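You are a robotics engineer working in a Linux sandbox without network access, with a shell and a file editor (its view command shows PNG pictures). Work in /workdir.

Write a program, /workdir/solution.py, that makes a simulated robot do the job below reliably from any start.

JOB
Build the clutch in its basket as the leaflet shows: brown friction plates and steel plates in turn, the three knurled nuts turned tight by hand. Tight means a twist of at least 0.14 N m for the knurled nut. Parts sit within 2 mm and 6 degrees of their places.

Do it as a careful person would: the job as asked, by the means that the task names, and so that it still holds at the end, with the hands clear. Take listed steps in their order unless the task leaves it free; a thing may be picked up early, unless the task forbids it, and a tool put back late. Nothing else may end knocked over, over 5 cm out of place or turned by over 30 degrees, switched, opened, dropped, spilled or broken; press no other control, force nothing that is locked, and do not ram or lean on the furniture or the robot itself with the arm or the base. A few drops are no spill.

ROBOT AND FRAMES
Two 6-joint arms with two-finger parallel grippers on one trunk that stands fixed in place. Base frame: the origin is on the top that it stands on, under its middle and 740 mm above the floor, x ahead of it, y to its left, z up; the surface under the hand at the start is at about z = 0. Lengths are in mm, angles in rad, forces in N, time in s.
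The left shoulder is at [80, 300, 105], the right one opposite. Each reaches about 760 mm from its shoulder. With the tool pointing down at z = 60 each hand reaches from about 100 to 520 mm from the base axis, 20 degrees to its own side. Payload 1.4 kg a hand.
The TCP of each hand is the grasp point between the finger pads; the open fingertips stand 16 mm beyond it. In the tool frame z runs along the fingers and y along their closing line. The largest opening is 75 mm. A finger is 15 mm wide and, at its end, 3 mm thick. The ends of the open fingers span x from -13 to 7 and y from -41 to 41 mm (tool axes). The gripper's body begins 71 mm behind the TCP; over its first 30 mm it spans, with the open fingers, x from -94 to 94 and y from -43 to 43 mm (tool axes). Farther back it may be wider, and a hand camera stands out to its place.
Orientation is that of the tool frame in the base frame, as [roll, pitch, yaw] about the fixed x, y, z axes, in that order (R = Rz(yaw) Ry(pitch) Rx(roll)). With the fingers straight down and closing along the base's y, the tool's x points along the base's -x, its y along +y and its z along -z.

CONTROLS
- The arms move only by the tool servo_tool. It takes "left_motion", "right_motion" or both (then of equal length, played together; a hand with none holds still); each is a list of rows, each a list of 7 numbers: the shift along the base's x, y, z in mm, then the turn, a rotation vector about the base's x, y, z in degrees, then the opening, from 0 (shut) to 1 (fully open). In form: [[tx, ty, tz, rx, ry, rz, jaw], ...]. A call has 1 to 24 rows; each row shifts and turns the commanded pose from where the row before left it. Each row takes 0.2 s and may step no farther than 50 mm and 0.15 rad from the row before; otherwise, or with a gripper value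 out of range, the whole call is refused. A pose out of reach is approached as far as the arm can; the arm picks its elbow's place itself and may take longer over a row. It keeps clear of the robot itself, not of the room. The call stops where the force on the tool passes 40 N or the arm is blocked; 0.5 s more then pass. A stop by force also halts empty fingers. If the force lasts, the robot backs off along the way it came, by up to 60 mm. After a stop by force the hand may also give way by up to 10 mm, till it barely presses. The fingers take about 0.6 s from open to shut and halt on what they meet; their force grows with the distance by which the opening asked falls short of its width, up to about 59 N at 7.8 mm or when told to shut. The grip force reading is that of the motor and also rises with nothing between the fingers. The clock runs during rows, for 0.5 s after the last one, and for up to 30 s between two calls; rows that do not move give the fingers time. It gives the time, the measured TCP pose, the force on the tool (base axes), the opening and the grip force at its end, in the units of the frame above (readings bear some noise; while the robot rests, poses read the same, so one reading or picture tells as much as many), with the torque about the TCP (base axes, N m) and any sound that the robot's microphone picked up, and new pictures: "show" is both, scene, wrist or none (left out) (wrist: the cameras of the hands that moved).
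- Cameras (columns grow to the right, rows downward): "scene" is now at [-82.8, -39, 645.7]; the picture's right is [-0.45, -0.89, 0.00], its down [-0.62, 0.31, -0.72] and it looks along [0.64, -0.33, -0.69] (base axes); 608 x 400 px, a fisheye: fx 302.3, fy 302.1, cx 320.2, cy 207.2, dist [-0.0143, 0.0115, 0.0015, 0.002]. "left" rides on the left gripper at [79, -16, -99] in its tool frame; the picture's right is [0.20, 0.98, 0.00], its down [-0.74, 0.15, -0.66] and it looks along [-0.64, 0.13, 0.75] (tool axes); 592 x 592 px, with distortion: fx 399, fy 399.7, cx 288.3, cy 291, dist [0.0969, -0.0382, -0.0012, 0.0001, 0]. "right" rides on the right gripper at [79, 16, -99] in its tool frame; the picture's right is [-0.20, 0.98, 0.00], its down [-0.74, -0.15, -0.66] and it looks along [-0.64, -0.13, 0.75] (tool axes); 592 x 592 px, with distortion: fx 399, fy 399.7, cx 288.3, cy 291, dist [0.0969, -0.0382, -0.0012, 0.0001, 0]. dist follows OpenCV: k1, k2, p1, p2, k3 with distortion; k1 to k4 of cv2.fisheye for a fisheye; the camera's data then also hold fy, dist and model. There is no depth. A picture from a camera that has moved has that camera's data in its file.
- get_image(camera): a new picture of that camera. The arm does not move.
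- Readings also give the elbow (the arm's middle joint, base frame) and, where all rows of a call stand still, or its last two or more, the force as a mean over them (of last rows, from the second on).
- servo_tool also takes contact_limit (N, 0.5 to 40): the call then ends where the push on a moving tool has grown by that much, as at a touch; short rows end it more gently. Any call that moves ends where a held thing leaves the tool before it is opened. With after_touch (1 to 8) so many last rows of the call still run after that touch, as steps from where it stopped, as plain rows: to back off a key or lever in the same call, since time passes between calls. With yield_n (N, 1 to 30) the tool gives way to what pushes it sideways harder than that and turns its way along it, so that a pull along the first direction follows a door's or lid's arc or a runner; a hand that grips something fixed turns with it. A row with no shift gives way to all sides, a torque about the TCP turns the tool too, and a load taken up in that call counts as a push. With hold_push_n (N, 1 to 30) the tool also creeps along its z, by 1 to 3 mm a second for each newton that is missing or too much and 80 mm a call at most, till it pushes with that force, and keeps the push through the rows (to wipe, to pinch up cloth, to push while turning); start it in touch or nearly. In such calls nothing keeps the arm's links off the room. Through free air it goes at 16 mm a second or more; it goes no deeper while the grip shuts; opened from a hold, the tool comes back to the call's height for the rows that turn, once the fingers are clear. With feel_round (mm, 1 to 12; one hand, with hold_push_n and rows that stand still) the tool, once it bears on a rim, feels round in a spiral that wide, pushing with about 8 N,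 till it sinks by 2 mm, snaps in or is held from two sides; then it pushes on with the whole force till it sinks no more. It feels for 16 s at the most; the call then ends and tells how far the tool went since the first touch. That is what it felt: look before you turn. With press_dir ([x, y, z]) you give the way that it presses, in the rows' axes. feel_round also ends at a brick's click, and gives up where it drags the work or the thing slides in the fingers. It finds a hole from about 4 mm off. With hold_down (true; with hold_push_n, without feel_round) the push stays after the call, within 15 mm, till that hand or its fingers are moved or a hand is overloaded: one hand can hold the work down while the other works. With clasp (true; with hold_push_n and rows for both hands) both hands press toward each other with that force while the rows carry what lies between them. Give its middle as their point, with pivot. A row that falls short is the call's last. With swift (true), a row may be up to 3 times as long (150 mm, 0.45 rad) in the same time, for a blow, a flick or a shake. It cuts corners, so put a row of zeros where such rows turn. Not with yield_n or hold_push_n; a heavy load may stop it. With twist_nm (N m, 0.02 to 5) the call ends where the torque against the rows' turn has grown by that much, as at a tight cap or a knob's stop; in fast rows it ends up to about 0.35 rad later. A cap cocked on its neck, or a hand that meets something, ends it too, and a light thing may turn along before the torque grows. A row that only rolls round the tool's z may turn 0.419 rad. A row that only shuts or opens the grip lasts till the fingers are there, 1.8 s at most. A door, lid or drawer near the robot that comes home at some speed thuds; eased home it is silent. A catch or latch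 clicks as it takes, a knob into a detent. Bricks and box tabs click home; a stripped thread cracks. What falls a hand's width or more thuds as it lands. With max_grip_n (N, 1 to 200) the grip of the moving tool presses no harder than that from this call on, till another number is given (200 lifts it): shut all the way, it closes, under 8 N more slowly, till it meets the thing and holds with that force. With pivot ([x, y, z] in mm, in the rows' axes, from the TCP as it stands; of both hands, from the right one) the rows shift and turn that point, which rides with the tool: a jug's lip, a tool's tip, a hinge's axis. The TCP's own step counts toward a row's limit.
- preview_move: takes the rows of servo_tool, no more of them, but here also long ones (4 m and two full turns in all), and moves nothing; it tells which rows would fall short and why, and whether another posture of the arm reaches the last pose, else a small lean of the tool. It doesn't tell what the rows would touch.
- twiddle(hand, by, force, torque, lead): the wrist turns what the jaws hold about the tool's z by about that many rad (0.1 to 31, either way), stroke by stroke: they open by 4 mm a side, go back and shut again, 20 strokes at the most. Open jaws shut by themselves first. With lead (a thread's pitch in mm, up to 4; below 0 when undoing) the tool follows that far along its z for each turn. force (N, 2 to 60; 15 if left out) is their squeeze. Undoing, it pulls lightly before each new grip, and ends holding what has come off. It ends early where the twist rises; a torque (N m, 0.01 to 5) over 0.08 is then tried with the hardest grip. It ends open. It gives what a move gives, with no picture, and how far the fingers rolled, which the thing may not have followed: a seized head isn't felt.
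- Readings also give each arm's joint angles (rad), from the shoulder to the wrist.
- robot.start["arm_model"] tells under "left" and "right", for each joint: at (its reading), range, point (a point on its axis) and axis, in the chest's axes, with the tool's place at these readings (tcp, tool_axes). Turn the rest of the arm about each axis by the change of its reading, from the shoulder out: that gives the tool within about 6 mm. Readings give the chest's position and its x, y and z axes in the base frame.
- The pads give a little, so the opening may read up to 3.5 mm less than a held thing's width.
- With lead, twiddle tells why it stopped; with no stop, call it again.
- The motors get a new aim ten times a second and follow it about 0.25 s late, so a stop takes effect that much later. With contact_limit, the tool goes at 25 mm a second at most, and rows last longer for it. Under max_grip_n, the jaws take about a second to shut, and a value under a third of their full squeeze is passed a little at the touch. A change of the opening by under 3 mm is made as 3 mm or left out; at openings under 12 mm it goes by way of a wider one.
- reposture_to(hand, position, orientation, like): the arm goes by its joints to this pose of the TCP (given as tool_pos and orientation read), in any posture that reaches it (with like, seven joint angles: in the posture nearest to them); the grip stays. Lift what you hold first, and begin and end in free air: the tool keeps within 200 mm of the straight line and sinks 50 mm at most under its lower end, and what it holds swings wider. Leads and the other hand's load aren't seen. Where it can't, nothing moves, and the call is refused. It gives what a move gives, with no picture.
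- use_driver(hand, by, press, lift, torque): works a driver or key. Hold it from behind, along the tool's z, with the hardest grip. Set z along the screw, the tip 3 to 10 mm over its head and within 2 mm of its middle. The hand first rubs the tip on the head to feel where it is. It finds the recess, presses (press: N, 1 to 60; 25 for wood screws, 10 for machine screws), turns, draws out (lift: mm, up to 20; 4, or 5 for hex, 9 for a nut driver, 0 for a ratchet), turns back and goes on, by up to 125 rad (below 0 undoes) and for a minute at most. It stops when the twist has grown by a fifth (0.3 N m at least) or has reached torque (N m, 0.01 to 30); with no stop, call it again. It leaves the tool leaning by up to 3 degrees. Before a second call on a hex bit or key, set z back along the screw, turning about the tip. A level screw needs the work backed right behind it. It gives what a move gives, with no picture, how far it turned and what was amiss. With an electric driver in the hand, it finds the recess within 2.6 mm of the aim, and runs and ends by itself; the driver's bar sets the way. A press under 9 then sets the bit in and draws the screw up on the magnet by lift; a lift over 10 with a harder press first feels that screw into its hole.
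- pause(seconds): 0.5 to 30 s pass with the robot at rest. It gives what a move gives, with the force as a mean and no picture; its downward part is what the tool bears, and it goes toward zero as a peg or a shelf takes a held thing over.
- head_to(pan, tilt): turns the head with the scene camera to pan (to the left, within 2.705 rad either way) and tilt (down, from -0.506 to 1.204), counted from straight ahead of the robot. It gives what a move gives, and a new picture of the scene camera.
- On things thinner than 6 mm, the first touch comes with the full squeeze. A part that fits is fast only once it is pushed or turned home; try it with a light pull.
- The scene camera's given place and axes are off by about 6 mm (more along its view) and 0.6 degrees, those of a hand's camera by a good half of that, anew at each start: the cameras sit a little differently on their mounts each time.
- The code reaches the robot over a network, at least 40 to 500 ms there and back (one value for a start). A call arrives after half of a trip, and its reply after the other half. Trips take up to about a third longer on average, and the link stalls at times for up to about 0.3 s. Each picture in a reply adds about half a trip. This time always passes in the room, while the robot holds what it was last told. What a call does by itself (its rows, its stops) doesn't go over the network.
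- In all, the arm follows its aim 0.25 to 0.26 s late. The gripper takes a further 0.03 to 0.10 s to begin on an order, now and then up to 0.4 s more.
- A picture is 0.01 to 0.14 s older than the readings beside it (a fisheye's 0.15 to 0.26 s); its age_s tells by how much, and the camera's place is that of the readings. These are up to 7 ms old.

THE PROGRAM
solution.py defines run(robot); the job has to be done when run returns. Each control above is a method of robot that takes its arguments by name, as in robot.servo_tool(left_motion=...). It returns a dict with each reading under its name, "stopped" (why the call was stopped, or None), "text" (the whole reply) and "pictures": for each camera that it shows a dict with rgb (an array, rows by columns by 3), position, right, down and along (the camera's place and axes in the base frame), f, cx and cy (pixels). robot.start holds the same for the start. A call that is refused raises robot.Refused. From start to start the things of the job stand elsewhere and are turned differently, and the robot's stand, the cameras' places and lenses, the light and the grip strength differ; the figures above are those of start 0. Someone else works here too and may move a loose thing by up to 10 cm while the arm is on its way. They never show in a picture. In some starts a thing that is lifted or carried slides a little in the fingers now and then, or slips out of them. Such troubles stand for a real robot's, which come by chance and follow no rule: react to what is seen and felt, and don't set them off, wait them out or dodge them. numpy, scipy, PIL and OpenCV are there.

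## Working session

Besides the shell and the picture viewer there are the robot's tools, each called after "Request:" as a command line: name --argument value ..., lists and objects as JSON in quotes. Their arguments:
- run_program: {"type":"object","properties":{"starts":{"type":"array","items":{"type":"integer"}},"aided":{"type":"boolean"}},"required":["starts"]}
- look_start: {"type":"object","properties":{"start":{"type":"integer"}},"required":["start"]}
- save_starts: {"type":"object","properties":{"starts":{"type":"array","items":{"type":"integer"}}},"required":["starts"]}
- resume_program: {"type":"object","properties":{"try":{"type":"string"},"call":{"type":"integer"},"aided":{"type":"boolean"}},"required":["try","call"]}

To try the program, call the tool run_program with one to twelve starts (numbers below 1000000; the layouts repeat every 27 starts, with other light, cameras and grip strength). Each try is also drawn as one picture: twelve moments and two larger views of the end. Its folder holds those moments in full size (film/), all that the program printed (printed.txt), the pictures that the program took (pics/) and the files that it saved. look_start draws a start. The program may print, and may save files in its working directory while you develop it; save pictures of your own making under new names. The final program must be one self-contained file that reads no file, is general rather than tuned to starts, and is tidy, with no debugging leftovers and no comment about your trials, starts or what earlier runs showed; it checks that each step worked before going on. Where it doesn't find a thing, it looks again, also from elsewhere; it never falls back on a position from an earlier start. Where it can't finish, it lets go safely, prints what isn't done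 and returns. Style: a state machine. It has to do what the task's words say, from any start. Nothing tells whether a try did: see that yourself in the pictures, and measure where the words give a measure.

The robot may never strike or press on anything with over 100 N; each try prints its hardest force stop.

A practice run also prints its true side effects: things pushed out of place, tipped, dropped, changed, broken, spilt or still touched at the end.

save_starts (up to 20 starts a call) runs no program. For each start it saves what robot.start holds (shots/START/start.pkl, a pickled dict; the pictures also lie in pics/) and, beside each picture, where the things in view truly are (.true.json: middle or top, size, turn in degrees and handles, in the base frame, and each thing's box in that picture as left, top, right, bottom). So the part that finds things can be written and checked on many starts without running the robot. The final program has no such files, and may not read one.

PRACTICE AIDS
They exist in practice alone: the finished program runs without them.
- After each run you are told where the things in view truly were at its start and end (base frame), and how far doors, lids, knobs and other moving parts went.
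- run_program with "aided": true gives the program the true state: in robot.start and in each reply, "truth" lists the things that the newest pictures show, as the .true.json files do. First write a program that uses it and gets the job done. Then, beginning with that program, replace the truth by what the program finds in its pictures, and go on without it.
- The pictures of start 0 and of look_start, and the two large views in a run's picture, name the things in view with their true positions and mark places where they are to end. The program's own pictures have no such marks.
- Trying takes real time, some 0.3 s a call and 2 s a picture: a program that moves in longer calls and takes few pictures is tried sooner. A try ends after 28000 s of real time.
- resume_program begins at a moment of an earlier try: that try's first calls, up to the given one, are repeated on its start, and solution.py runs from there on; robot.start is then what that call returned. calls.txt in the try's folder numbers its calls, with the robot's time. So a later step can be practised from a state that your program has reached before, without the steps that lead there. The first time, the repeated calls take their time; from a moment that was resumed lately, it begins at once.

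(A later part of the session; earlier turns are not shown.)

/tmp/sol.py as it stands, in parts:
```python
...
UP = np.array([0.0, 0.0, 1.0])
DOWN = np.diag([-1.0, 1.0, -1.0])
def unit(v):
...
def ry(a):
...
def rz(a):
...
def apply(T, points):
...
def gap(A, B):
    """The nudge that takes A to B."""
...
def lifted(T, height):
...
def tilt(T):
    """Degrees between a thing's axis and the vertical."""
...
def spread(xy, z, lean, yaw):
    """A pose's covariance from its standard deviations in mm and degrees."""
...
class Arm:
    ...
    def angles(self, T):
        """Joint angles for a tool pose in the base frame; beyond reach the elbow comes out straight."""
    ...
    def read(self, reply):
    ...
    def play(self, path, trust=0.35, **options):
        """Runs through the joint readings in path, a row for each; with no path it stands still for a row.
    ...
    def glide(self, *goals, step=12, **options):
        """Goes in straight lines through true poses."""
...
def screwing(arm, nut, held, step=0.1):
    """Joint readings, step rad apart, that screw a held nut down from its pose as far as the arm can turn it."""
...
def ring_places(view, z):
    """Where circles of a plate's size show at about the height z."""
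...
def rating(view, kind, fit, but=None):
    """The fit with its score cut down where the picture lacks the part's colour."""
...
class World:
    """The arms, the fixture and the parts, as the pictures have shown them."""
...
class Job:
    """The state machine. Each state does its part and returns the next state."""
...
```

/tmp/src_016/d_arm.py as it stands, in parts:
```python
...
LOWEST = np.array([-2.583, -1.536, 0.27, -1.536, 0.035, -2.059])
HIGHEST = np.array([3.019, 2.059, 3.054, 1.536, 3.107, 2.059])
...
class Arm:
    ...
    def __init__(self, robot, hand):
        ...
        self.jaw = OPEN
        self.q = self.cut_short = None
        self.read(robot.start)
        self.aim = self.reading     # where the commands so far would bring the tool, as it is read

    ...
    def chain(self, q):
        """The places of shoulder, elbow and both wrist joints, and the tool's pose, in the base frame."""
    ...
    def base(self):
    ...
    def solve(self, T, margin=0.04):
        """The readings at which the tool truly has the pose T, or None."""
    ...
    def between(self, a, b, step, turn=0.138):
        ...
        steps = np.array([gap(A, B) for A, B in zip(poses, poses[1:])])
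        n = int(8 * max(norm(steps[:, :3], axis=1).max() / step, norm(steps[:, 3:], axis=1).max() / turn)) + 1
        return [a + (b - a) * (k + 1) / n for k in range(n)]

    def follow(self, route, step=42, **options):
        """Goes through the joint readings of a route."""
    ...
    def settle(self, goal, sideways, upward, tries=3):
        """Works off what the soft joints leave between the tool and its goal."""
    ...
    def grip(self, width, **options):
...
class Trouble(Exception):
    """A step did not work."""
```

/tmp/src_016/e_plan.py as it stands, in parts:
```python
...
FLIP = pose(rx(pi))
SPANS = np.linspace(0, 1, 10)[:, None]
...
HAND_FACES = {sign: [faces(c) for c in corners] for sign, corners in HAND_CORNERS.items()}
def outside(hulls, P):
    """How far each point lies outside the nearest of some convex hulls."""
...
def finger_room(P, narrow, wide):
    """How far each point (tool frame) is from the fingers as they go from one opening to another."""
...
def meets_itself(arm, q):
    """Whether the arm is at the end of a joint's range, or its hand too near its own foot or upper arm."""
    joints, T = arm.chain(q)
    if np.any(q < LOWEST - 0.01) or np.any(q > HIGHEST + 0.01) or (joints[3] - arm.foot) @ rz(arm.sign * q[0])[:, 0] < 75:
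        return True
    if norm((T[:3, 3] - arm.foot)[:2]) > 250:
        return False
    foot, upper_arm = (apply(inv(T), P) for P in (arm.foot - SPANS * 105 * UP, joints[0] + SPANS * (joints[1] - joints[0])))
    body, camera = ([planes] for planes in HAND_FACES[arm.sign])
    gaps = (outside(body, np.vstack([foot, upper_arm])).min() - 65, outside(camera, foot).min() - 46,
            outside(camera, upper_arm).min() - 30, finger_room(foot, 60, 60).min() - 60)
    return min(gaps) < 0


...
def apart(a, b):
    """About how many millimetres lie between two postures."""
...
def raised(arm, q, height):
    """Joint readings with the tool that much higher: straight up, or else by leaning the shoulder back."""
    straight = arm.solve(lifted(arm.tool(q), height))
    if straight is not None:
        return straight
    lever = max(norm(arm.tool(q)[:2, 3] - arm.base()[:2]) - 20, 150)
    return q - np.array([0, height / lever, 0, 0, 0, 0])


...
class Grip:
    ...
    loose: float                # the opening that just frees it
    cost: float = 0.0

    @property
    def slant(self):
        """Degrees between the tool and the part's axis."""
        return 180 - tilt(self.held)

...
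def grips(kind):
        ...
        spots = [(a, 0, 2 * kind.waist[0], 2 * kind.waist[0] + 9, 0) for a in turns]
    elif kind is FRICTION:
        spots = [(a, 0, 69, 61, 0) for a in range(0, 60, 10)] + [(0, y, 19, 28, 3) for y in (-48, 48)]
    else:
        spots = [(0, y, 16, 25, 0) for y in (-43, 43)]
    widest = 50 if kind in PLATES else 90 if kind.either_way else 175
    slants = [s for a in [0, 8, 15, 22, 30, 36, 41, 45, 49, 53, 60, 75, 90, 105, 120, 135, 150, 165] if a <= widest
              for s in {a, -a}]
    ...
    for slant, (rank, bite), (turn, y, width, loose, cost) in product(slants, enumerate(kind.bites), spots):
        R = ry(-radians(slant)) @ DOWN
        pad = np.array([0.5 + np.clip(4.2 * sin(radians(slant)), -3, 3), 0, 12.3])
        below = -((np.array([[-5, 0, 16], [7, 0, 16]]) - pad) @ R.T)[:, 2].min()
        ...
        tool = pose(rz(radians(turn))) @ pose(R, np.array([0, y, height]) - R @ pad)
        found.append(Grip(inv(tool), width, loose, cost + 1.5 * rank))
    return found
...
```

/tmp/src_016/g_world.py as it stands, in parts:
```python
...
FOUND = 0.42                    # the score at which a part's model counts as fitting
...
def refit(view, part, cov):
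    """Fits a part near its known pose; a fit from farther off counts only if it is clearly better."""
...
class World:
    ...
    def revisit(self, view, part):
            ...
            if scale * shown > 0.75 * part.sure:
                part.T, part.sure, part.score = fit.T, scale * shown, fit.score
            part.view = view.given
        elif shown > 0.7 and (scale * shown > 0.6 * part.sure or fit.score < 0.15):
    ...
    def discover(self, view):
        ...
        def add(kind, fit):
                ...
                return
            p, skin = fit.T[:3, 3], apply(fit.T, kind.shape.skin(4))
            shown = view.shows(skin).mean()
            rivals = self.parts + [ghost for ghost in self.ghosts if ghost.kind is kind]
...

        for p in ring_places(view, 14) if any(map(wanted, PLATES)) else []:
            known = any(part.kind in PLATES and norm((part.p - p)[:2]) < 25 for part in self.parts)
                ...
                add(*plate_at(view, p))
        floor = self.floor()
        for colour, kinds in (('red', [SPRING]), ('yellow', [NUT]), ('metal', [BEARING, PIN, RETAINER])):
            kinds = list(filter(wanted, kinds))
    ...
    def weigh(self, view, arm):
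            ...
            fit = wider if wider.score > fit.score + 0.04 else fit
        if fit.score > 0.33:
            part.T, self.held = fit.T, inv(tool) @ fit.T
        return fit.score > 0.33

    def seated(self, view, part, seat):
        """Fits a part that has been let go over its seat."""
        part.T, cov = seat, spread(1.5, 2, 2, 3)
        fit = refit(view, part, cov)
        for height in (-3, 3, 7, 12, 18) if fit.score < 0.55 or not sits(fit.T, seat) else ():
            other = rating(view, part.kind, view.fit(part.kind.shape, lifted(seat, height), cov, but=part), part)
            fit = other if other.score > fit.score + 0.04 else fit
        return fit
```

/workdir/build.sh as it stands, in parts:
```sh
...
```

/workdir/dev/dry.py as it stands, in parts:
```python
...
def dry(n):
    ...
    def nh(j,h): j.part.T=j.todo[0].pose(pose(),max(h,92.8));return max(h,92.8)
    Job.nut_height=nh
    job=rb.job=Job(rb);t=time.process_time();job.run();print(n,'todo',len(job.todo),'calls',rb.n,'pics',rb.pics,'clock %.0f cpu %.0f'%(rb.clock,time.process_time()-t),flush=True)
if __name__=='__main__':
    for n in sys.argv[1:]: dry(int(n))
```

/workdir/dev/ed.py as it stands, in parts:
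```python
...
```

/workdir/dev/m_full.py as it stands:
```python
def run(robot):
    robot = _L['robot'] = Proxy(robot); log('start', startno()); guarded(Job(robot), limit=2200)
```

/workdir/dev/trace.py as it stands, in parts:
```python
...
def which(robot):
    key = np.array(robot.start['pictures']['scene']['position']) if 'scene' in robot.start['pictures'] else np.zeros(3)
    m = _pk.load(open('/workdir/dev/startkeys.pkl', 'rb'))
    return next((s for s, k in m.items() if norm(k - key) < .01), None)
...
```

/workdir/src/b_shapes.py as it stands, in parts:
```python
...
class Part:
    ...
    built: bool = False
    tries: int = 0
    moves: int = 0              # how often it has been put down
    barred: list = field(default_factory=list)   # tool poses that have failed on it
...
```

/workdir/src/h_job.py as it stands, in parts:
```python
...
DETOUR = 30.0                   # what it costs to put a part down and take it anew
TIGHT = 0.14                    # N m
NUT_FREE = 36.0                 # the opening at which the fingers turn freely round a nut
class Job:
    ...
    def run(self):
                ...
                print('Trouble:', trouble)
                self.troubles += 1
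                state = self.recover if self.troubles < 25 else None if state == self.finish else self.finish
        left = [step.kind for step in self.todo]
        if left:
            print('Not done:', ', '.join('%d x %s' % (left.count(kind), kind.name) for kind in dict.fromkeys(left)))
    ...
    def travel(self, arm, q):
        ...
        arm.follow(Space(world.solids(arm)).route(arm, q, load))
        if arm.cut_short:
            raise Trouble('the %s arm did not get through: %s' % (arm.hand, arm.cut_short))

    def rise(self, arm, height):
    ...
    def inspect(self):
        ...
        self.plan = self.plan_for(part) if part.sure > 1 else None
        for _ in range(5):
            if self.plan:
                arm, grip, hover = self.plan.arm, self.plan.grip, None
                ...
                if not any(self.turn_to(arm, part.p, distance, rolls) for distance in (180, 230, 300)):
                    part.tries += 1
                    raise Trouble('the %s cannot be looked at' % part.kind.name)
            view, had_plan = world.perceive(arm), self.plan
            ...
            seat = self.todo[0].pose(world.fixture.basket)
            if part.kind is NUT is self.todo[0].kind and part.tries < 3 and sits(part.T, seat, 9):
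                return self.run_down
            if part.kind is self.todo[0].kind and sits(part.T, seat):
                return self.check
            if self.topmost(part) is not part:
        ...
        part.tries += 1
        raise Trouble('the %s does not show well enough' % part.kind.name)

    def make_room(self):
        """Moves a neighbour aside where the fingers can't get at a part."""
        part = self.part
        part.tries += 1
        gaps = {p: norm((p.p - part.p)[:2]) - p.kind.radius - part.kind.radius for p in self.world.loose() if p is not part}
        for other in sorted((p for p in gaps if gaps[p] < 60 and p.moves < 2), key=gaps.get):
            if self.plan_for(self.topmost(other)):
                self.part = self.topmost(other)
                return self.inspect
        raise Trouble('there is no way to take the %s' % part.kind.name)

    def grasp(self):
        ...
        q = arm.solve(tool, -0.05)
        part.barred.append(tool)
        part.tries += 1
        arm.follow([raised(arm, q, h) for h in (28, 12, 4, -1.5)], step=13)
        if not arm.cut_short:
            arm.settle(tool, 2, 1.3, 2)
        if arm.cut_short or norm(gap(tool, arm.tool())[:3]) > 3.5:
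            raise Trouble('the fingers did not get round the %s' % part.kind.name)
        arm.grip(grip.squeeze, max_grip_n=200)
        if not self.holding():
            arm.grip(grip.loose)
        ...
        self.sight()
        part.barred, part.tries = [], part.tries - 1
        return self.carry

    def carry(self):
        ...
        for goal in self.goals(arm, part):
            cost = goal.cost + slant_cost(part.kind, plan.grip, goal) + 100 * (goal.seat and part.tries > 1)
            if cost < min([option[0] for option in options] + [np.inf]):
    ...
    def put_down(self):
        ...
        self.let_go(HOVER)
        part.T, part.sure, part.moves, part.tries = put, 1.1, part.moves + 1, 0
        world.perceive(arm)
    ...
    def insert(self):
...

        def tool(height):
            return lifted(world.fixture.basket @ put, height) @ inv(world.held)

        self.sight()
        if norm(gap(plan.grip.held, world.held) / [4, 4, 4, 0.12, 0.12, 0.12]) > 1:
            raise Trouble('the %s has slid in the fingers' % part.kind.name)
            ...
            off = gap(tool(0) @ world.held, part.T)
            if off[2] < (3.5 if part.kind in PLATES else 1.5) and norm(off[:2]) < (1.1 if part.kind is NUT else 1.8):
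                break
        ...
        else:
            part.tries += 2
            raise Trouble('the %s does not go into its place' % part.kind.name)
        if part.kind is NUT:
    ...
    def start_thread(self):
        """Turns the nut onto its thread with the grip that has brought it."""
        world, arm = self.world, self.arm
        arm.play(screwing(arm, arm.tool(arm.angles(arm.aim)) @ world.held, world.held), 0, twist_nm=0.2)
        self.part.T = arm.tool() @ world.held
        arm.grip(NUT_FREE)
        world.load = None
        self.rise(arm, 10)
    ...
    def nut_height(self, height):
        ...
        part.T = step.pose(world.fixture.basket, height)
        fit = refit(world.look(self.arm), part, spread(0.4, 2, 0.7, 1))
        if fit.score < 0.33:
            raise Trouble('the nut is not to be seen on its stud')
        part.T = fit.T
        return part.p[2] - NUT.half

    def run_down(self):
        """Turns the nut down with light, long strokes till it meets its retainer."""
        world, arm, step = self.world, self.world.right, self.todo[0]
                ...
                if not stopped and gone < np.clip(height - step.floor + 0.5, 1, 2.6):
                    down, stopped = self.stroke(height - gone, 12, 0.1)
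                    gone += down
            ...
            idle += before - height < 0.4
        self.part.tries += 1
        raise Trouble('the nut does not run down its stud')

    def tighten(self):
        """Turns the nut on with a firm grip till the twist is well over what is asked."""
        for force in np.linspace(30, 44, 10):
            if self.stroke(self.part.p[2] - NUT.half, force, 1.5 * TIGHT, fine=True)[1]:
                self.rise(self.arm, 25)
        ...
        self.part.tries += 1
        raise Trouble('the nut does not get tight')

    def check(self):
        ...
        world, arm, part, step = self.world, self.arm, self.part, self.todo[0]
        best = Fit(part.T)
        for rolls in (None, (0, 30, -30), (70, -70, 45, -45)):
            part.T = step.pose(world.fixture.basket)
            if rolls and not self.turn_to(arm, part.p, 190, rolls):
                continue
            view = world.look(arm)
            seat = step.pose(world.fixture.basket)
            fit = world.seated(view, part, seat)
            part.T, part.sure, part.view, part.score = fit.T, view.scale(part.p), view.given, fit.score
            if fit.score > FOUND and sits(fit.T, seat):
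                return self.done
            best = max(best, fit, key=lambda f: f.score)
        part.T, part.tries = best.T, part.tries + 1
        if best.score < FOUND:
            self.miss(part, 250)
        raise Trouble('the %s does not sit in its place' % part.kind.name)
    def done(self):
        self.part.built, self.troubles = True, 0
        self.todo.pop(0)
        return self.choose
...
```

```bash
cd /workdir && cat > /tmp/e2.py <<'E'
import sys; sys.path.insert(0,'/workdir/dev')
from ed import sub
W='src/g_world.py'
sub(W,'''    best = Fit(part.T)
    for sigmas in ((1.5, 1, 0.7), (3, 2, 1.5, 1, 0.7), (6, 4, 2.5, 1.5, 1, 0.7)):
        fit = rating(view, part.kind, view.fit(part.kind.shape, part.T, cov, sigmas=sigmas, but=part), part)
        if fit.score > best.score + 0.015:
            best = fit
    return best


def sits(T, seat, proud=1.7):
    return norm((T - seat)[:2, 3]) < 2 and -1.7 < T[2, 3] - seat[2, 3] < proud and tilt(T) < 4.5
''','''    best, kind = Fit(part.T), part.kind
    trials = [(part.T, sigmas, 0.015) for sigmas in ((1.5, 1, 0.7), (3, 2, 1.5, 1, 0.7), (6, 4, 2.5, 1.5, 1, 0.7))]
    if kind in SMALL and not kind.either_way:
        trials.append((part.T @ FLIP, (6, 4, 2.5, 1.5, 1, 0.7), 0.04))
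    for T, sigmas, margin in trials:
        fit = rating(view, kind, view.fit(kind.shape, T, cov, sigmas=sigmas, but=part), part)
        if fit.score > best.score + margin:
            best = fit
    return best


def sits(part, seat, proud=0.0):
    """Whether a part is seen in its seat; a small one's height and lean show less exactly than a plate's."""
    height, lean = (2.5, 7) if part.kind in SMALL else (1.7, 4.5)
    off, upright = part.p - seat[:3, 3], min(tilt(part.T), 180 - tilt(part.T) if part.kind.either_way else 180)
    return norm(off[:2]) < 2 and -height < off[2] < height + proud and upright < lean


def grounded(view, kind, T, floor):
    """Slides a small part's pose along the line of sight till it rests on what lies under it."""
    skin, ray = apply(T, kind.shape.skin(2)), unit(T[:3, 3] - view.eye)
    low = skin[skin[:, 2].argmin()]
    under = floor[(norm(floor[:, :2] - low[:2], axis=1) < 3) & (floor[:, 2] < low[2] + 4), 2]
    air = min(low[2], low[2] - max(under, default=0.0), key=abs)
    return pose(None, -ray * air / ray[2]) @ T if kind in SMALL and abs(air) < 4 and tilt(T) % 174 > 6 else T
''')
sub(W,'''                part.T, part.sure, part.score = fit.T, scale * shown, fit.score
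''','''                part.T = fit.T if level else grounded(view, kind, fit.T, self.floor(part))
                part.sure, part.score = scale * shown, fit.score
''')
sub(W,'''            p, skin = fit.T[:3, 3], apply(fit.T, kind.shape.skin(4))
''','''            fit.T = grounded(view, kind, fit.T, floor)
            p, skin = fit.T[:3, 3], apply(fit.T, kind.shape.skin(4))
''')
sub(W,'''        for p in ring_places(view, 14) if''','''        floor = self.floor()
        for p in ring_places(view, 14) if''')
sub(W,'''        if fit.score > 0.33:
            part.T, self.held = fit.T, inv(tool) @ fit.T
        return fit.score > 0.33
''','''        if fit.score < 0.33:
            return False
        slid = max(norm(np.cross(fit.T[:3, 3] - part.p, unit(part.p - view.eye))) - 1.2, 0)
        part.T = view.ranged(fit.T, part.p, np.diag(0.5 + slid ** 2 * np.array([0.3, 0.3, 3]))) if part.kind in SMALL else fit.T
        self.held = inv(tool) @ part.T
        return True
''')
sub(W,'''        part.T, cov = seat, spread(1.5, 2, 2, 3)
        fit = refit(view, part, cov)
        for height in (-3, 3, 7, 12, 18) if fit.score < 0.55 or not sits(fit.T, seat) else ():
            other = rating(view, part.kind, view.fit(part.kind.shape, lifted(seat, height), cov, but=part), part)
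            fit = other if other.score > fit.score + 0.04 else fit
        return fit
''','''        part.T, cov = seat, spread(1.5, 2, 2, 3)
        fit = refit(view, part, cov)
        for height in (-3, 3, 7, 12, 18) if fit.score < 0.55 else ():
            other = rating(view, part.kind, view.fit(part.kind.shape, lifted(seat, height), cov, but=part), part)
            fit = other if other.score > fit.score + 0.04 else fit
        part.T = view.ranged(fit.T, seat[:3, 3], spread(0.5, 1.5, 0, 0)) if part.kind in SMALL else fit.T
        part.sure, part.view, part.score = view.scale(part.p), view.given, fit.score
''')
sub(W,'"""Fits a part that has been let go over its seat."""','"""Finds how a part lies that has been let go over its seat."""')

P='src/e_plan.py'
sub(P,'''    """Whether the arm is at the end of a joint's range, or its hand too near its own foot or upper arm."""
    joints, T = arm.chain(q)
    if np.any(q < LOWEST - 0.01) or np.any(q > HIGHEST + 0.01) or (joints[3] - arm.foot) @ rz(arm.sign * q[0])[:, 0] < 75:
        return True
    if norm((T[:3, 3] - arm.foot)[:2]) > 250:
        return False
''','''    """Whether the arm is at the end of a joint's range, or its hand too near its own foot, upper arm or trunk."""
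    joints, T = arm.chain(q)
    if np.any(q < LOWEST - 0.01) or np.any(q > HIGHEST + 0.01) or (joints[3] - arm.foot) @ rz(arm.sign * q[0])[:, 0] < 75:
        return True
    if any(apart(q, refused) < 35 for refused in arm.refused):
        return True
    if norm(joints[3, :2]) < 240:
        trunk = np.outer(joints[3, 2] - 150 + 200 * SPANS, UP)
        if norm(joints[3, :2]) < 115 or outside(HAND_FACES[arm.sign], apply(inv(T), trunk)).min() < 80:
            return True
    if norm((T[:3, 3] - arm.foot)[:2]) > 250:
        return False
''')
sub(P,"outside(camera, upper_arm).min() - 30, finger_room(foot, 60, 60).min() - 60)","outside(camera, upper_arm).min() - 42, finger_room(foot, 60, 60).min() - 76)")
sub(P,'''    """Joint readings with the tool that much higher: straight up, or else by leaning the shoulder back."""
    straight = arm.solve(lifted(arm.tool(q), height))
    if straight is not None:
        return straight
    lever = max(norm(arm.tool(q)[:2, 3] - arm.base()[:2]) - 20, 150)
    return q - np.array([0, height / lever, 0, 0, 0, 0])
''','''    """Joint readings with the fingertips that much higher. Near full stretch the elbow keeps its bend, and the tool leans."""
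    tool = arm.tool(q)
    straight = arm.solve(lifted(tool, height)) if q[2] > 0.85 else None
    if straight is not None:
        return straight
    tip = apply(tool, 14 * UP) - arm.base()
    lean = height / max(norm(tip[:2]) - 20, 150)
    return q + [0, -lean, 0, min(-lean * (tip[2] + height / 2) / 250, HIGHEST[3] - q[3]), 0, 0]
''')
sub(P,'''    cost: float = 0.0

    @property
    def slant''','''    cost: float = 0.0
    sink: float = 0.5           # how much deeper the tool is sent; for a shallow bite, onto what bears the part

    @property
    def slant''')
sub(P,'''        R = ry(-radians(slant)) @ DOWN
''','''        if kind is FRICTION:
            if not y and abs(slant) > (0 if rank else 15):
                continue
            cost += 4 * rank
        R = ry(-radians(slant)) @ DOWN
''')
sub(P,"(0, y, 19, 28, 3)","(0, y, 19, 28, 2)")
sub(P,"found.append(Grip(inv(tool), width, loose, cost + 1.5 * rank))","found.append(Grip(inv(tool), width, loose, cost + 1.5 * rank, 2.0 if bite < 3.7 else 0.5))")
sub('src/d_arm.py','''        self.q = self.cut_short = None
''','''        self.q = self.cut_short = None
        self.refused = []           # postures that the robot has stopped short of
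''')
sub('src/d_arm.py','''        n = int(8 * max(norm(steps[:, :3], axis=1).max() / step, norm(steps[:, 3:], axis=1).max() / turn)) + 1
''','''        n = int(max(8 * norm(steps[:, :3], axis=1).max() / step, 8 * norm(steps[:, 3:], axis=1).max() / turn,
                    250 * abs(b[2] - a[2]) / step)) + 1
''')
sub('src/b_shapes.py','''    tries: int = 0
''','''    tries: int = 0              # how often something has gone wrong with it
    balked: bool = False        # it would not go into its place as it was held
''')

J='src/h_job.py'
sub(J,'''                self.troubles += 1
''','''                self.troubles += 1
                if self.part:
                    self.part.tries += 1
''')
sub(J,'''        if arm.cut_short:
            raise Trouble('the %s arm did not get''','''        if arm.cut_short:
            arm.refused += [arm.q] + [q] * bool(apart(q, arm.q) < 120)
            raise Trouble('the %s arm did not get''')
sub(J,'''                    part.tries += 1
                    raise Trouble('the %s cannot be looked''','''                    raise Trouble('the %s cannot be looked''')
sub(J,'''        part.tries += 1
        raise Trouble('the %s does not show well''','''        raise Trouble('the %s does not show well''')
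sub(J,'''        part = self.part
        part.tries += 1
        gaps =''','''        part = self.part
        gaps =''')
sub(J,'''                self.part = self.topmost(other)
                return self.inspect
''','''                self.part = self.topmost(other)
                part.tries += 1
                return self.inspect
''')
sub(J,"sits(part.T, seat, 9)","sits(part, seat, 7)")
sub(J,"and sits(part.T, seat):\n                return self.check","and sits(part, seat):\n                return self.check")
sub(J,'''        part.barred.append(tool)
        part.tries += 1
        arm.follow([raised(arm, q, h) for h in (28, 12, 4, -1.5)], step=13)
        if not arm.cut_short:
            arm.settle(tool, 2, 1.3, 2)
''','''        part.barred.append(tool)
        top = apply(part.T, part.kind.shape.skin(2))[:, 2].max() - apply(tool, 16 * UP)[2]
        above = raised(arm, q, np.clip(top, 0, 20) + 6)
        arm.follow([above], step=13)
        arm.settle(arm.tool(above), 1.5, 3, 2)
        arm.follow([raised(arm, q, h) for h in (4, -1 - grip.sink)], step=7)
        if not arm.cut_short:
            arm.settle(lifted(tool, -grip.sink), 2, 1, 2)
''')
sub(J,"        part.barred, part.tries = [], part.tries - 1\n","        part.barred = []\n")
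sub(J,"100 * (goal.seat and part.tries > 1)","100 * (goal.seat and part.balked)")
sub(J,"part.T, part.sure, part.moves, part.tries = put, 1.1, part.moves + 1, 0","part.T, part.sure, part.moves, part.tries, part.balked = put, 1.1, part.moves + 1, 0, False")
sub(J,'''            part.tries += 2
            raise''','''            part.balked = True
            raise''')
sub(J,'''        self.part.tries += 1
        raise Trouble('the nut does not run''','''        raise Trouble('the nut does not run''')
sub(J,'''        self.part.tries += 1
        raise Trouble('the nut does not get tight''','''        raise Trouble('the nut does not get tight''')
sub(J,'''        best = Fit(part.T)
        for rolls''','''        seen = []
        for rolls''')
sub(J,'''            fit = world.seated(view, part, seat)
            part.T, part.sure, part.view, part.score = fit.T, view.scale(part.p), view.given, fit.score
            if fit.score > FOUND and sits(fit.T, seat):
                return self.done
            best = max(best, fit, key=lambda f: f.score)
        part.T, part.tries = best.T, part.tries + 1
        if best.score < FOUND:
''','''            world.seated(view, part, seat)
            if part.score > FOUND and sits(part, seat):
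                return self.done
            seen.append((part.score, part.T))
        part.score, part.T = max(seen, key=lambda s: s[0])
        if part.score < FOUND:
''')
sub(J,'''        self.part.built, self.troubles = True, 0
''','''        self.part.built, self.part, self.troubles = True, None, 0
''')
sub(J,'''        fit = refit(world.look(self.arm), part, spread(0.4, 2, 0.7, 1))
        if fit.score < 0.33:
            raise Trouble('the nut is not to be seen on its stud')
        part.T = fit.T
''','''        view = world.look(self.arm)
        fit = refit(view, part, spread(1, 2, 0.7, 1))
        part.T = view.ranged(fit.T, part.p, spread(0.3, 3, 0, 0))
        if fit.score < 0.33 or not sits(part, step.pose(world.fixture.basket), 8):
            raise Trouble('the nut is not to be seen on its stud')
''')
sub(J,"self.stroke(height - gone, 12, 0.1)","self.stroke(height - gone, 18, 0.08)")
sub(J,"np.linspace(30, 44, 10)","np.linspace(44, 62, 10)")
sub(J,"1.5 * TIGHT","1.6 * TIGHT")
E
python /tmp/e2.py && grep -n "seated" dev/trace.py dev/dry.py
```

```text
dev/trace.py:61:wrap(World, 'seated', None, lambda r, c, w, v, p, seat: log('   seated', SHORT[p.kind], '%.2f n%d' % (r.score, r.count), ps(r.T), 'off', gs(gap(seat, r.T)), true_of(p), 'turn %.1f' % np.degrees(gap(pose(), w.fixture.basket)[5])))
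dev/dry.py:50:    World.look=look;World.revisit=revisit;World.discover=discover;World.weigh=lambda *a:True;World.seated=lambda w,v,p,s:Fit(s,.6,100)
```

```bash
cd /workdir && cat > /tmp/e3.py <<'E'
import sys; sys.path.insert(0,'/workdir/dev')
from ed import sub
J='src/h_job.py'
sub(J,'''        def tool(height):
            return lifted(world.fixture.basket @ put, height) @ inv(world.held)

''','''        def tool(height):
            T = lifted(world.fixture.basket @ put, height) @ inv(world.held)
            return pose(None, aside * T[:3, 0] * [1, 1, 0]) @ T

''')
sub(J,'''        for _ in range(5):
            arm.glide(tool(above + 5), tool(above))''','''        for aside in np.roll(ASIDE, -part.tries)[:5] * (part.kind in SMALL):
            arm.glide(tool(above + 5), tool(above))''')
sub(J,"if off[2] < (3.5 if part.kind in PLATES else 1.5) and norm(off[:2]) < (1.1 if part.kind is NUT else 1.8):","if off[2] < (3.5 if part.kind in PLATES else 2) and norm(off[:2]) < (1.3 if part.kind is NUT else 1.8):")
sub(J,'''TIGHT = 0.14 ''','''ASIDE = (0, 0, 0.9, -0.9, 0, 1.6, -1.6)   # shifts to try in turn where a small part doesn't go in
TIGHT = 0.14 ''')
sub(J,'''        """Turns the nut onto its thread with the grip that has brought it."""
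        world, arm = self.world, self.arm
        arm.play(screwing(arm, arm.tool(arm.angles(arm.aim)) @ world.held, world.held), 0, twist_nm=0.2)
        self.part.T = arm.tool() @ world.held
        arm.grip(NUT_FREE)
''','''        """Turns the nut onto its thread with the grip that has brought it, and tries it with a light pull."""
        world, arm, part = self.world, self.arm, self.part
        arm.play(screwing(arm, arm.tool(arm.angles(arm.aim)) @ world.held, world.held), 0, twist_nm=0.2)
        tool, nut = arm.tool(), arm.tool() @ world.held
        arm.glide(lifted(tool, 8), step=4)
        self.sight()
        if part.p[2] - NUT.half > STUD_TOP + 1:
            part.balked = part.tries > 3
            raise Trouble('the nut has not taken its thread')
        arm.glide(tool)
        part.T = nut
        arm.grip(NUT_FREE)
''')
sub('dev/trace.py',"log('   seated', SHORT[p.kind], '%.2f n%d' % (r.score, r.count), ps(r.T), 'off', gs(gap(seat, r.T))","log('   seated', SHORT[p.kind], '%.2f n0' % p.score, ps(p.T), 'off', gs(gap(seat, p.T))")
sub('dev/dry.py',"World.seated=lambda w,v,p,s:Fit(s,.6,100)","World.seated=lambda w,v,p,s:(setattr(p,'T',s),setattr(p,'score',.6))")
E
python /tmp/e3.py && ./build.sh dev/m_full.py && ls /tmp/views | tr '\n' ' ' && (timeout 550 python dev/ptest.py 0 1 4 8 9 11 > /tmp/p1.txt 2>&1 & timeout 550 python dev/ptest.py 12 14 15 16 19 23 > /tmp/p2.txt 2>&1; wait; cat /tmp/p1.txt /tmp/p2.txt)
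```

```text
009_start1.pkl 012_start0.pkl 012_start1.pkl 012_start11.pkl 012_start12.pkl 012_start14.pkl 012_start15.pkl 012_start16.pkl 012_start19.pkl 012_start23.pkl 012_start4.pkl 012_start8.pkl 012_start9.pkl 0 2.1s/pic MISS  | BAD  | EXTRA pin(123,-435,10 t0)
1 3.0s/pic MISS ret(135,165,22 t0) | BAD spr(251,378,14 t0) off [-6.  4. -0.] t0 | EXTRA pin(132,-23,10 t0)
4 2.5s/pic MISS  | BAD bear(-88,-164,14 t31) off [ 1. -3. -4.] t29 | EXTRA nut(115,-106,19 t0) pin(-43,-429,12 t67)
8 1.7s/pic MISS  | BAD nut(48,-146,12 t38) off [ 3.  1. -3.] t38 | EXTRA 
9 2.4s/pic MISS bear(114,44,5 t0) ret(135,165,22 t0) | BAD spr(267,430,14 t0) off [-5.  4. -0.] t0 nut(100,-176,10 t90) off [ 0.  2. -1.] t31 | EXTRA ret(118,44,2 t1) pin(64,-417,10 t1)
11 2.3s/pic MISS  | BAD pin(94,-349,7 t90) off [-8.  1.  4.] t18 | EXTRA 
12 2.6s/pic MISS F(-109,-168,26 t27) | BAD nut(43,-138,12 t73) off [ 2. -4. -2.] t73 | EXTRA 
14 2.4s/pic MISS bear(-279,-127,5 t0) | BAD  | EXTRA nut(88,-92,7 t0)
15 2.0s/pic MISS bear(-13,-202,13 t54) | BAD ret(135,115,22 t0) off [-7.  0.  7.] t51 | EXTRA 
16 3.8s/pic MISS  | BAD bear(-144,-257,13 t52) off [-5. -0.  0.] t59 | EXTRA nut(132,-10,6 t0) nut(182,-110,6 t1) pin(-63,-151,7 t86)
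19 2.5s/pic MISS  | BAD pin(174,-359,7 t90) off [3. 2. 1.] t68 | EXTRA 
23 2.9s/pic MISS ret(135,115,22 t0) ret(135,165,22 t0) | BAD bear(15,-180,14 t34) off [ 1.  0. -3.] t31 spr(175,451,14 t0) off [-2. -4.  2.] t21 spr(257,359,14 t0) off [-4. -3.  2.] t22 ret(135,215,22 t0) off [-10.  -8.   8.] t90 | EXTRA ret(-75,-185,9 t63)
```

```bash
cd /workdir && (timeout 500 python dev/dry.py 13 > /tmp/p1.txt 2>&1 & timeout 500 python dev/dry.py 4 > /tmp/p2.txt 2>&1; wait; tail -5 /tmp/p1.txt /tmp/p2.txt; cat /tmp/p1.txt /tmp/p2.txt | tail)
```

```text
Trouble: the nut has not taken its thread
Trouble: the nut has not taken its thread
Trouble: the nut has not taken its thread
Trouble: the nut has not taken its thread
Trouble: the nut has not taken its thread
Trouble: the nut has not taken its thread
Trouble: the nut has not taken its thread
Trouble: the nut has not taken its thread
Not done: 3 x knurled nut
4 todo 3 calls 687 pics 253 clock 1285 cpu 40tail: option used in invalid context -- 5
```

```bash
cd /workdir && python - <<'E'
import sys; sys.path.insert(0,'/workdir/dev')
from ed import sub
sub('dev/dry.py',"    Job.nut_height=nh\n","""    Job.nut_height=nh
    def wg(w,v,a):
        if _sys._getframe(2).f_code.co_name=='start_thread': w.load.T=lifted(w.load.T,-8)
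        return True
    import sys as _sys
    World.weigh=wg
""")
E
(timeout 500 python dev/dry.py 13 > /tmp/p1.txt 2>&1 & timeout 500 python dev/dry.py 4 > /tmp/p2.txt 2>&1; wait; cat /tmp/p1.txt /tmp/p2.txt | tail)
cat > /tmp/t1.py <<'E'
import sys,re; sys.path.insert(0,'/workdir/dev')
from replay import *
for run in sys.argv[1:]:
    L=open(f'/workdir/runs/{run}/log.txt').read().split('\n');kind=None;idx=[]
    for l in L:
        m=re.search(r'== grasp (\w+)\(',l)
        if m: kind=m[1]
        if kind in('nut','pin') and (' weigh ' in l or 'seated' in l or 'nut_height' in l): idx.append((int(l[1:].split()[0]),kind,l))
    out=[]
    for i,kind,l in idx[::4]:
        try: job,view,arm=at(run,i)
        except Exception as e: continue
        m=re.search(r'\(([-\d.]+),([-\d.]+),([-\d.]+) t(\d+)',l)
        if view is None or int(m[4])>10: continue
        K=NUT if kind=='nut' else PIN
        part=job.part if job.part and job.part.kind is K else None
        if part is None: continue
        part.T=pose(None,list(map(float,m.groups()[:3])));cov=spread(2,2,3,3)
        a=rating(view,K,view.fit(K.shape,part.T,cov,but=part),part);b=rating(view,K,view.fit(K.shape,part.T@FLIP,cov,sigmas=(6,4,2.5,1.5,1,.7),but=part),part)
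        out.append('%d%s %.2f/%.2f'%(i,kind[0],a.score,b.score))
    print(run,' '.join(out))
E
timeout 400 python /tmp/t1.py 016_start27 016_start33
```

```text
13 todo 0 calls 529 pics 144 clock 940 cpu 26
4 todo 0 calls 532 pics 137 clock 938 cpu 35
016_start27 245p 0.61/0.35 257p 0.65/0.36 266p 0.66/0.41 287p 0.66/0.37 296p 0.63/0.41 308p 0.65/0.33 317p 0.65/0.41 337p 0.63/0.38 346p 0.64/0.39 358p 0.65/0.34 367p 0.64/0.35 387p 0.63/0.39 396p 0.65/0.36 408p 0.68/0.36 417p 0.63/0.35 427p 0.62/0.41 437p 0.68/0.32 446p 0.65/0.36 553n 0.62/0.40 563n 0.56/0.39 620n 0.65/0.43 645n 0.64/0.39 655n 0.65/0.39 687n 0.67/0.46 737n 0.63/0.38 746n 0.65/0.38 756n 0.67/0.38 766n 0.66/0.38 782n 0.61/0.40 839n 0.61/0.43
016_start33 279p 0.62/0.40 289p 0.63/0.45 299p 0.65/0.37 315p 0.61/0.42 324p 0.64/0.40 336p 0.66/0.47 346p 0.67/0.49 356p 0.46/0.31 373p 0.63/0.35 382p 0.68/0.41 396p 0.60/0.36 405p 0.62/0.37 415p 0.62/0.37 524n 0.56/0.35 534n 0.56/0.29 547n 0.64/0.44 626n 0.60/0.38 635n 0.56/0.34 645n 0.58/0.29 691n 0.57/0.40 734n 0.62/0.36 760n 0.55/0.51 779n 0.57/0.51 840n 0.53/0.51 862n 0.58/0.38 871n 0.55/0.36 881n 0.55/0.34 902n 0.53/0.34
```

```bash
cd /workdir && sed -i 's/limit=2200/limit=1700/' dev/m_full.py && ./build.sh dev/m_full.py
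```

```text
(no output)
```

Request:
run_program --starts '[82,58,62,63,65,66,68,69,70,73,77,61]' --aided true

```text
start 82: the program ran to its end; ended at 469 s after 229 calls; force stops 0; side effects: none; picture: runs/017_start82/film.png
truly, at the start (base frame, mm): friction plate middle [180.0, 65.0, 14.0], turned -90.0 degrees; steel clutch plate middle [180.0, -405.0, 13.0], turned -86.0 degrees; friction plate middle [180.0, -265.0, 14.0], turned -96.0 degrees; steel clutch plate middle [320.0, 65.0, 13.0], turned -78.0 degrees; friction plate middle [180.0, 205.0, 14.0], turned -102.0 degrees; steel clutch plate middle [320.0, -265.0, 13.0], turned -70.0 degrees; friction plate middle [320.0, 205.0, 14.0], turned -108.0 degrees; pressure plate middle [320.0, -481.0, 17.0], turned -155.0 degrees; release bearing middle [329.0, -207.0, 13.0], turned 99.0 degrees; clutch spring middle [408.0, -48.0, 14.0], turned -3.0 degrees; clutch spring middle [541.0, 278.0, 14.0], turned -103.0 degrees; clutch spring middle [180.0, 321.0, 14.0], turned 114.0 degrees; knurled nut middle [433.0, -170.0, 7.0], turned 153.0 degrees; knurled nut middle [432.0, -287.0, 19.0], turned 164.0 degrees; knurled nut middle [481.0, -345.0, 7.0], turned 142.0 degrees; clutch basket middle [290.0, -100.0, 55.0], turned -90.0 degrees
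truly, at the end (base frame, mm): friction plate middle [290.0, -99.0, 48.0], turned -90.0 degrees; steel clutch plate middle [289.0, -100.0, 51.0], turned -90.0 degrees; friction plate middle [319.0, -264.0, 14.0], turned -90.0 degrees; pressure plate middle [320.0, -481.0, 17.0], turned -155.0 degrees; release bearing middle [159.0, -48.0, 5.0], turned -78.0 degrees; clutch spring middle [408.0, -48.0, 14.0], turned -3.0 degrees; clutch spring middle [541.0, 278.0, 14.0], turned -103.0 degrees; clutch spring middle [180.0, 321.0, 14.0], turned 114.0 degrees; knurled nut middle [433.0, -170.0, 7.0], turned 153.0 degrees; knurled nut middle [432.0, -287.0, 19.0], turned 164.0 degrees; knurled nut middle [481.0, -345.0, 7.0], turned 142.0 degrees; clutch basket middle [290.0, -100.0, 55.0], turned -90.0 degrees
Trouble: the friction plate is not in the fingers as it should be
Trouble: the friction plate is not in the fingers as it should be
Trouble: the friction plate is not in the fingers as it should be
Trouble: the friction plate is not in the fingers as it should be
Trouble: the friction plate is not in the fingers as it should be
Trouble: the friction plate is not in the fingers as it should be
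Trouble: the friction plate is not in the fingers as it should be
Trouble: the friction plate is not in the fingers as it should be
Trouble: the friction plate is not in the fingers as it should be
Trouble: the friction plate is not in the fingers as it should be
Trouble: the friction plate is not in the fingers as it should be
Trouble: the friction plate is not in the fingers as it should be
Trouble: the friction plate is not in the fingers as it should be
Trouble: the friction plate is not in the fingers as it should be
Trouble: the friction plate is not in the fingers as it should be
Trouble: the friction plate is not in the fingers as it should be
Trouble: the friction plate is not in the fingers as it should be
Trouble: the friction plate is not in the fingers as it should be
Trouble: the friction plate is not in the fingers as it should be
Trouble: the friction plate is not in the fingers as it should be
Trouble: the friction plate is not in the fingers as it should be
Trouble: the friction plate is not in the fingers as it should be
Trouble: the friction plate is not in the fingers as it should be
Trouble: the friction plate is not in the fingers as it should be
Trouble: the friction plate is not in the fingers as it should be
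Not done: 1 x friction plate, 1 x pressure plate, 1 x release bearing, 1 x lifter pin, 3 x spring, 3 x spring retainer, 3 x knurled nut
calls 229 cpu 160 MB 153 todo 13

start 58: the program ran to its end; ended at 987 s after 397 calls; force stops 0; side effects: none; picture: runs/017_start58/film.png
truly, at the start (base frame, mm): friction plate middle [260.0, -291.0, 2.0], turned -51.0 degrees; steel clutch plate middle [555.0, -513.0, 13.0], turned -41.0 degrees; friction plate middle [456.0, -414.0, 14.0], turned -51.0 degrees; steel clutch plate middle [322.0, -81.0, 13.0], turned -33.0 degrees; friction plate middle [124.0, -81.0, 14.0], turned -57.0 degrees; steel clutch plate middle [555.0, -315.0, 13.0], turned -25.0 degrees; friction plate middle [223.0, 18.0, 14.0], turned -63.0 degrees; pressure plate middle [631.0, -450.0, 23.0], turned -171.0 degrees; release bearing middle [471.0, -398.0, 14.0], turned -17.0 degrees; clutch spring middle [442.0, 28.0, 14.0], turned 0.0 degrees; clutch spring middle [388.0, 189.0, 14.0], turned -76.0 degrees; clutch spring middle [225.0, 209.0, 14.0], turned 66.0 degrees; knurled nut middle [471.0, -117.0, 7.0], turned -144.0 degrees; knurled nut middle [613.0, -254.0, 19.0], turned 31.0 degrees; clutch basket middle [417.0, -219.0, 55.0], turned -45.0 degrees; leaflet middle [624.0, 31.0, 133.0], turned -44.0 degrees
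truly, at the end (base frame, mm): friction plate middle [417.0, -219.0, 53.0], turned 15.0 degrees; pressure plate middle [416.0, -219.0, 65.0], turned -165.0 degrees; release bearing middle [416.0, -219.0, 75.0], turned -16.0 degrees; clutch spring middle [442.0, 28.0, 14.0], turned 0.0 degrees; clutch spring middle [388.0, 189.0, 14.0], turned -76.0 degrees; clutch spring middle [225.0, 209.0, 14.0], turned 66.0 degrees
Trouble: there is no way to take the lifter pin
Trouble: there is no way to take the lifter pin
Trouble: there is no way to take the lifter pin
Trouble: there is no way to take the lifter pin
Trouble: the right arm finds no free way
Trouble: the left arm finds no free way
Trouble: the left arm finds no free way
Trouble: the left arm finds no free way
Trouble: the left arm finds no free way
Trouble: there is no way to take the lifter pin
Trouble: there is no way to take the lifter pin
Trouble: there is no way to take the lifter pin
Trouble: there is no way to take the lifter pin
Trouble: there is no way to take the lifter pin
Trouble: there is no way to take the lifter pin
Trouble: there is no way to take the lifter pin
Trouble: there is no way to take the lifter pin
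Trouble: the right arm finds no free way
Trouble: the right arm did not get through: row 17 (row 17: the arm would meet the robot's body; short by 11.0 mm and 0.105 rad)
Trouble: the right arm finds no free way
Trouble: the right arm finds no free way
Trouble: the right arm finds no free way
Trouble: the right arm finds no free way
Trouble: the left arm finds no free way
Trouble: the left arm finds no free way
Not done: 1 x lifter pin, 3 x spring, 3 x spring retainer, 3 x knurled nut
calls 397 cpu 254 MB 156 todo 10

start 62: the program ran to its end; ended at 1432 s after 596 calls; force stops 0; side effects: none; picture: runs/017_start62/film.png
truly, at the start (base frame, mm): friction plate middle [180.0, 65.0, 14.0], turned -90.0 degrees; steel clutch plate middle [180.0, -405.0, 13.0], turned -86.0 degrees; friction plate middle [180.0, -265.0, 14.0], turned -96.0 degrees; steel clutch plate middle [320.0, 65.0, 13.0], turned -78.0 degrees; friction plate middle [180.0, 205.0, 14.0], turned -102.0 degrees; steel clutch plate middle [320.0, -265.0, 13.0], turned -70.0 degrees; friction plate middle [327.0, 206.0, 14.0], turned -108.0 degrees; pressure plate middle [298.0, -346.0, 23.0], turned 103.0 degrees; release bearing middle [481.0, -358.0, 5.0], turned -175.0 degrees; lifter pin middle [478.0, -289.0, 10.0], turned -90.0 degrees; clutch spring middle [435.0, 329.0, 14.0], turned -17.0 degrees; clutch spring middle [522.0, 162.0, 14.0], turned 134.0 degrees; clutch spring middle [433.0, -38.0, 14.0], turned -42.0 degrees; knurled nut middle [338.0, -246.0, 12.0], turned -132.0 degrees; knurled nut middle [393.0, -295.0, 9.0], turned -78.0 degrees; clutch basket middle [290.0, -100.0, 55.0], turned -90.0 degrees
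truly, at the end (base frame, mm): friction plate middle [290.0, -100.0, 38.0], turned -151.0 degrees; friction plate middle [290.0, -99.0, 53.0], turned -31.0 degrees; friction plate middle [290.0, -100.0, 43.0], turned -91.0 degrees; friction plate middle [290.0, -100.0, 48.0], turned -151.0 degrees; pressure plate middle [290.0, -99.0, 65.0], turned 29.0 degrees; release bearing middle [290.0, -99.0, 75.0], turned -157.0 degrees; lifter pin middle [290.0, -99.0, 81.0], turned -36.0 degrees; clutch spring middle [277.0, -123.0, 75.0], turned -102.0 degrees; spring retainer middle [276.0, -123.0, 91.0], turned -86.0 degrees; clutch spring middle [277.0, -77.0, 75.0], turned 73.0 degrees; spring retainer middle [277.0, -77.0, 91.0], turned -164.0 degrees; clutch spring middle [316.0, -101.0, 75.0], turned -86.0 degrees; spring retainer middle [317.0, -100.0, 91.0], turned -156.0 degrees; knurled nut middle [276.0, -123.0, 100.0], turned 15.0 degrees; knurled nut middle [277.0, -77.0, 100.0], turned 114.0 degrees; knurled nut middle [316.0, -101.0, 100.0], turned -8.0 degrees
Trouble: the nut has not taken its thread
calls 596 cpu 168 MB 155 todo 0

start 63: the program ran to its end; ended at 1707 s after 692 calls; force stops 0; side effects: none; picture: runs/017_start63/film.png
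truly, at the start (base frame, mm): friction plate middle [180.0, 65.0, 14.0], turned -90.0 degrees; steel clutch plate middle [180.0, -405.0, 13.0], turned -86.0 degrees; friction plate middle [180.0, -265.0, 14.0], turned -96.0 degrees; steel clutch plate middle [320.0, 65.0, 13.0], turned -78.0 degrees; friction plate middle [180.0, 205.0, 14.0], turned -102.0 degrees; steel clutch plate middle [320.0, -265.0, 13.0], turned -70.0 degrees; friction plate middle [320.0, 205.0, 14.0], turned -108.0 degrees; pressure plate middle [272.0, -346.0, 19.0], turned 65.0 degrees; release bearing middle [404.0, -56.0, 5.0], turned -1.0 degrees; clutch spring middle [369.0, 378.0, 14.0], turned 145.0 degrees; clutch spring middle [541.0, 158.0, 14.0], turned 76.0 degrees; clutch spring middle [557.0, 330.0, 14.0], turned -155.0 degrees; knurled nut middle [425.0, -130.0, 7.0], turned 98.0 degrees; knurled nut middle [390.0, -276.0, 10.0], turned 32.0 degrees; knurled nut middle [425.0, -315.0, 17.0], turned -90.0 degrees; clutch basket middle [290.0, -100.0, 55.0], turned -90.0 degrees
truly, at the end (base frame, mm): friction plate middle [290.0, -100.0, 53.0], turned -151.0 degrees; pressure plate middle [290.0, -100.0, 65.0], turned 29.0 degrees; release bearing middle [290.0, -100.0, 75.0], turned -8.0 degrees; clutch spring middle [278.0, -76.0, 75.0], turned 70.0 degrees; spring retainer middle [277.0, -122.0, 91.0], turned 23.0 degrees; knurled nut middle [277.0, -77.0, 100.0], turned 138.0 degrees; knurled nut middle [316.0, -100.0, 100.0], turned -16.0 degrees; clutch basket middle [290.0, -100.0, 55.0], turned -91.0 degrees
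Trouble: the spring retainer does not go into its place
Trouble: there is no way to take the knurled nut
Trouble: there is no way to take the knurled nut
Trouble: there is no way to take the knurled nut
Trouble: there is no way to take the knurled nut
Trouble: there is no way to take the knurled nut
Trouble: there is no way to take the knurled nut
Trouble: there is no way to take the knurled nut
Trouble: there is no way to take the knurled nut
Trouble: there is no way to take the knurled nut
Trouble: there is no way to take the knurled nut
Trouble: there is no way to take the knurled nut
Trouble: there is no way to take the knurled nut
Trouble: the right arm finds no free way
Not done: 1 x knurled nut
calls 692 cpu 232 MB 157 todo 1

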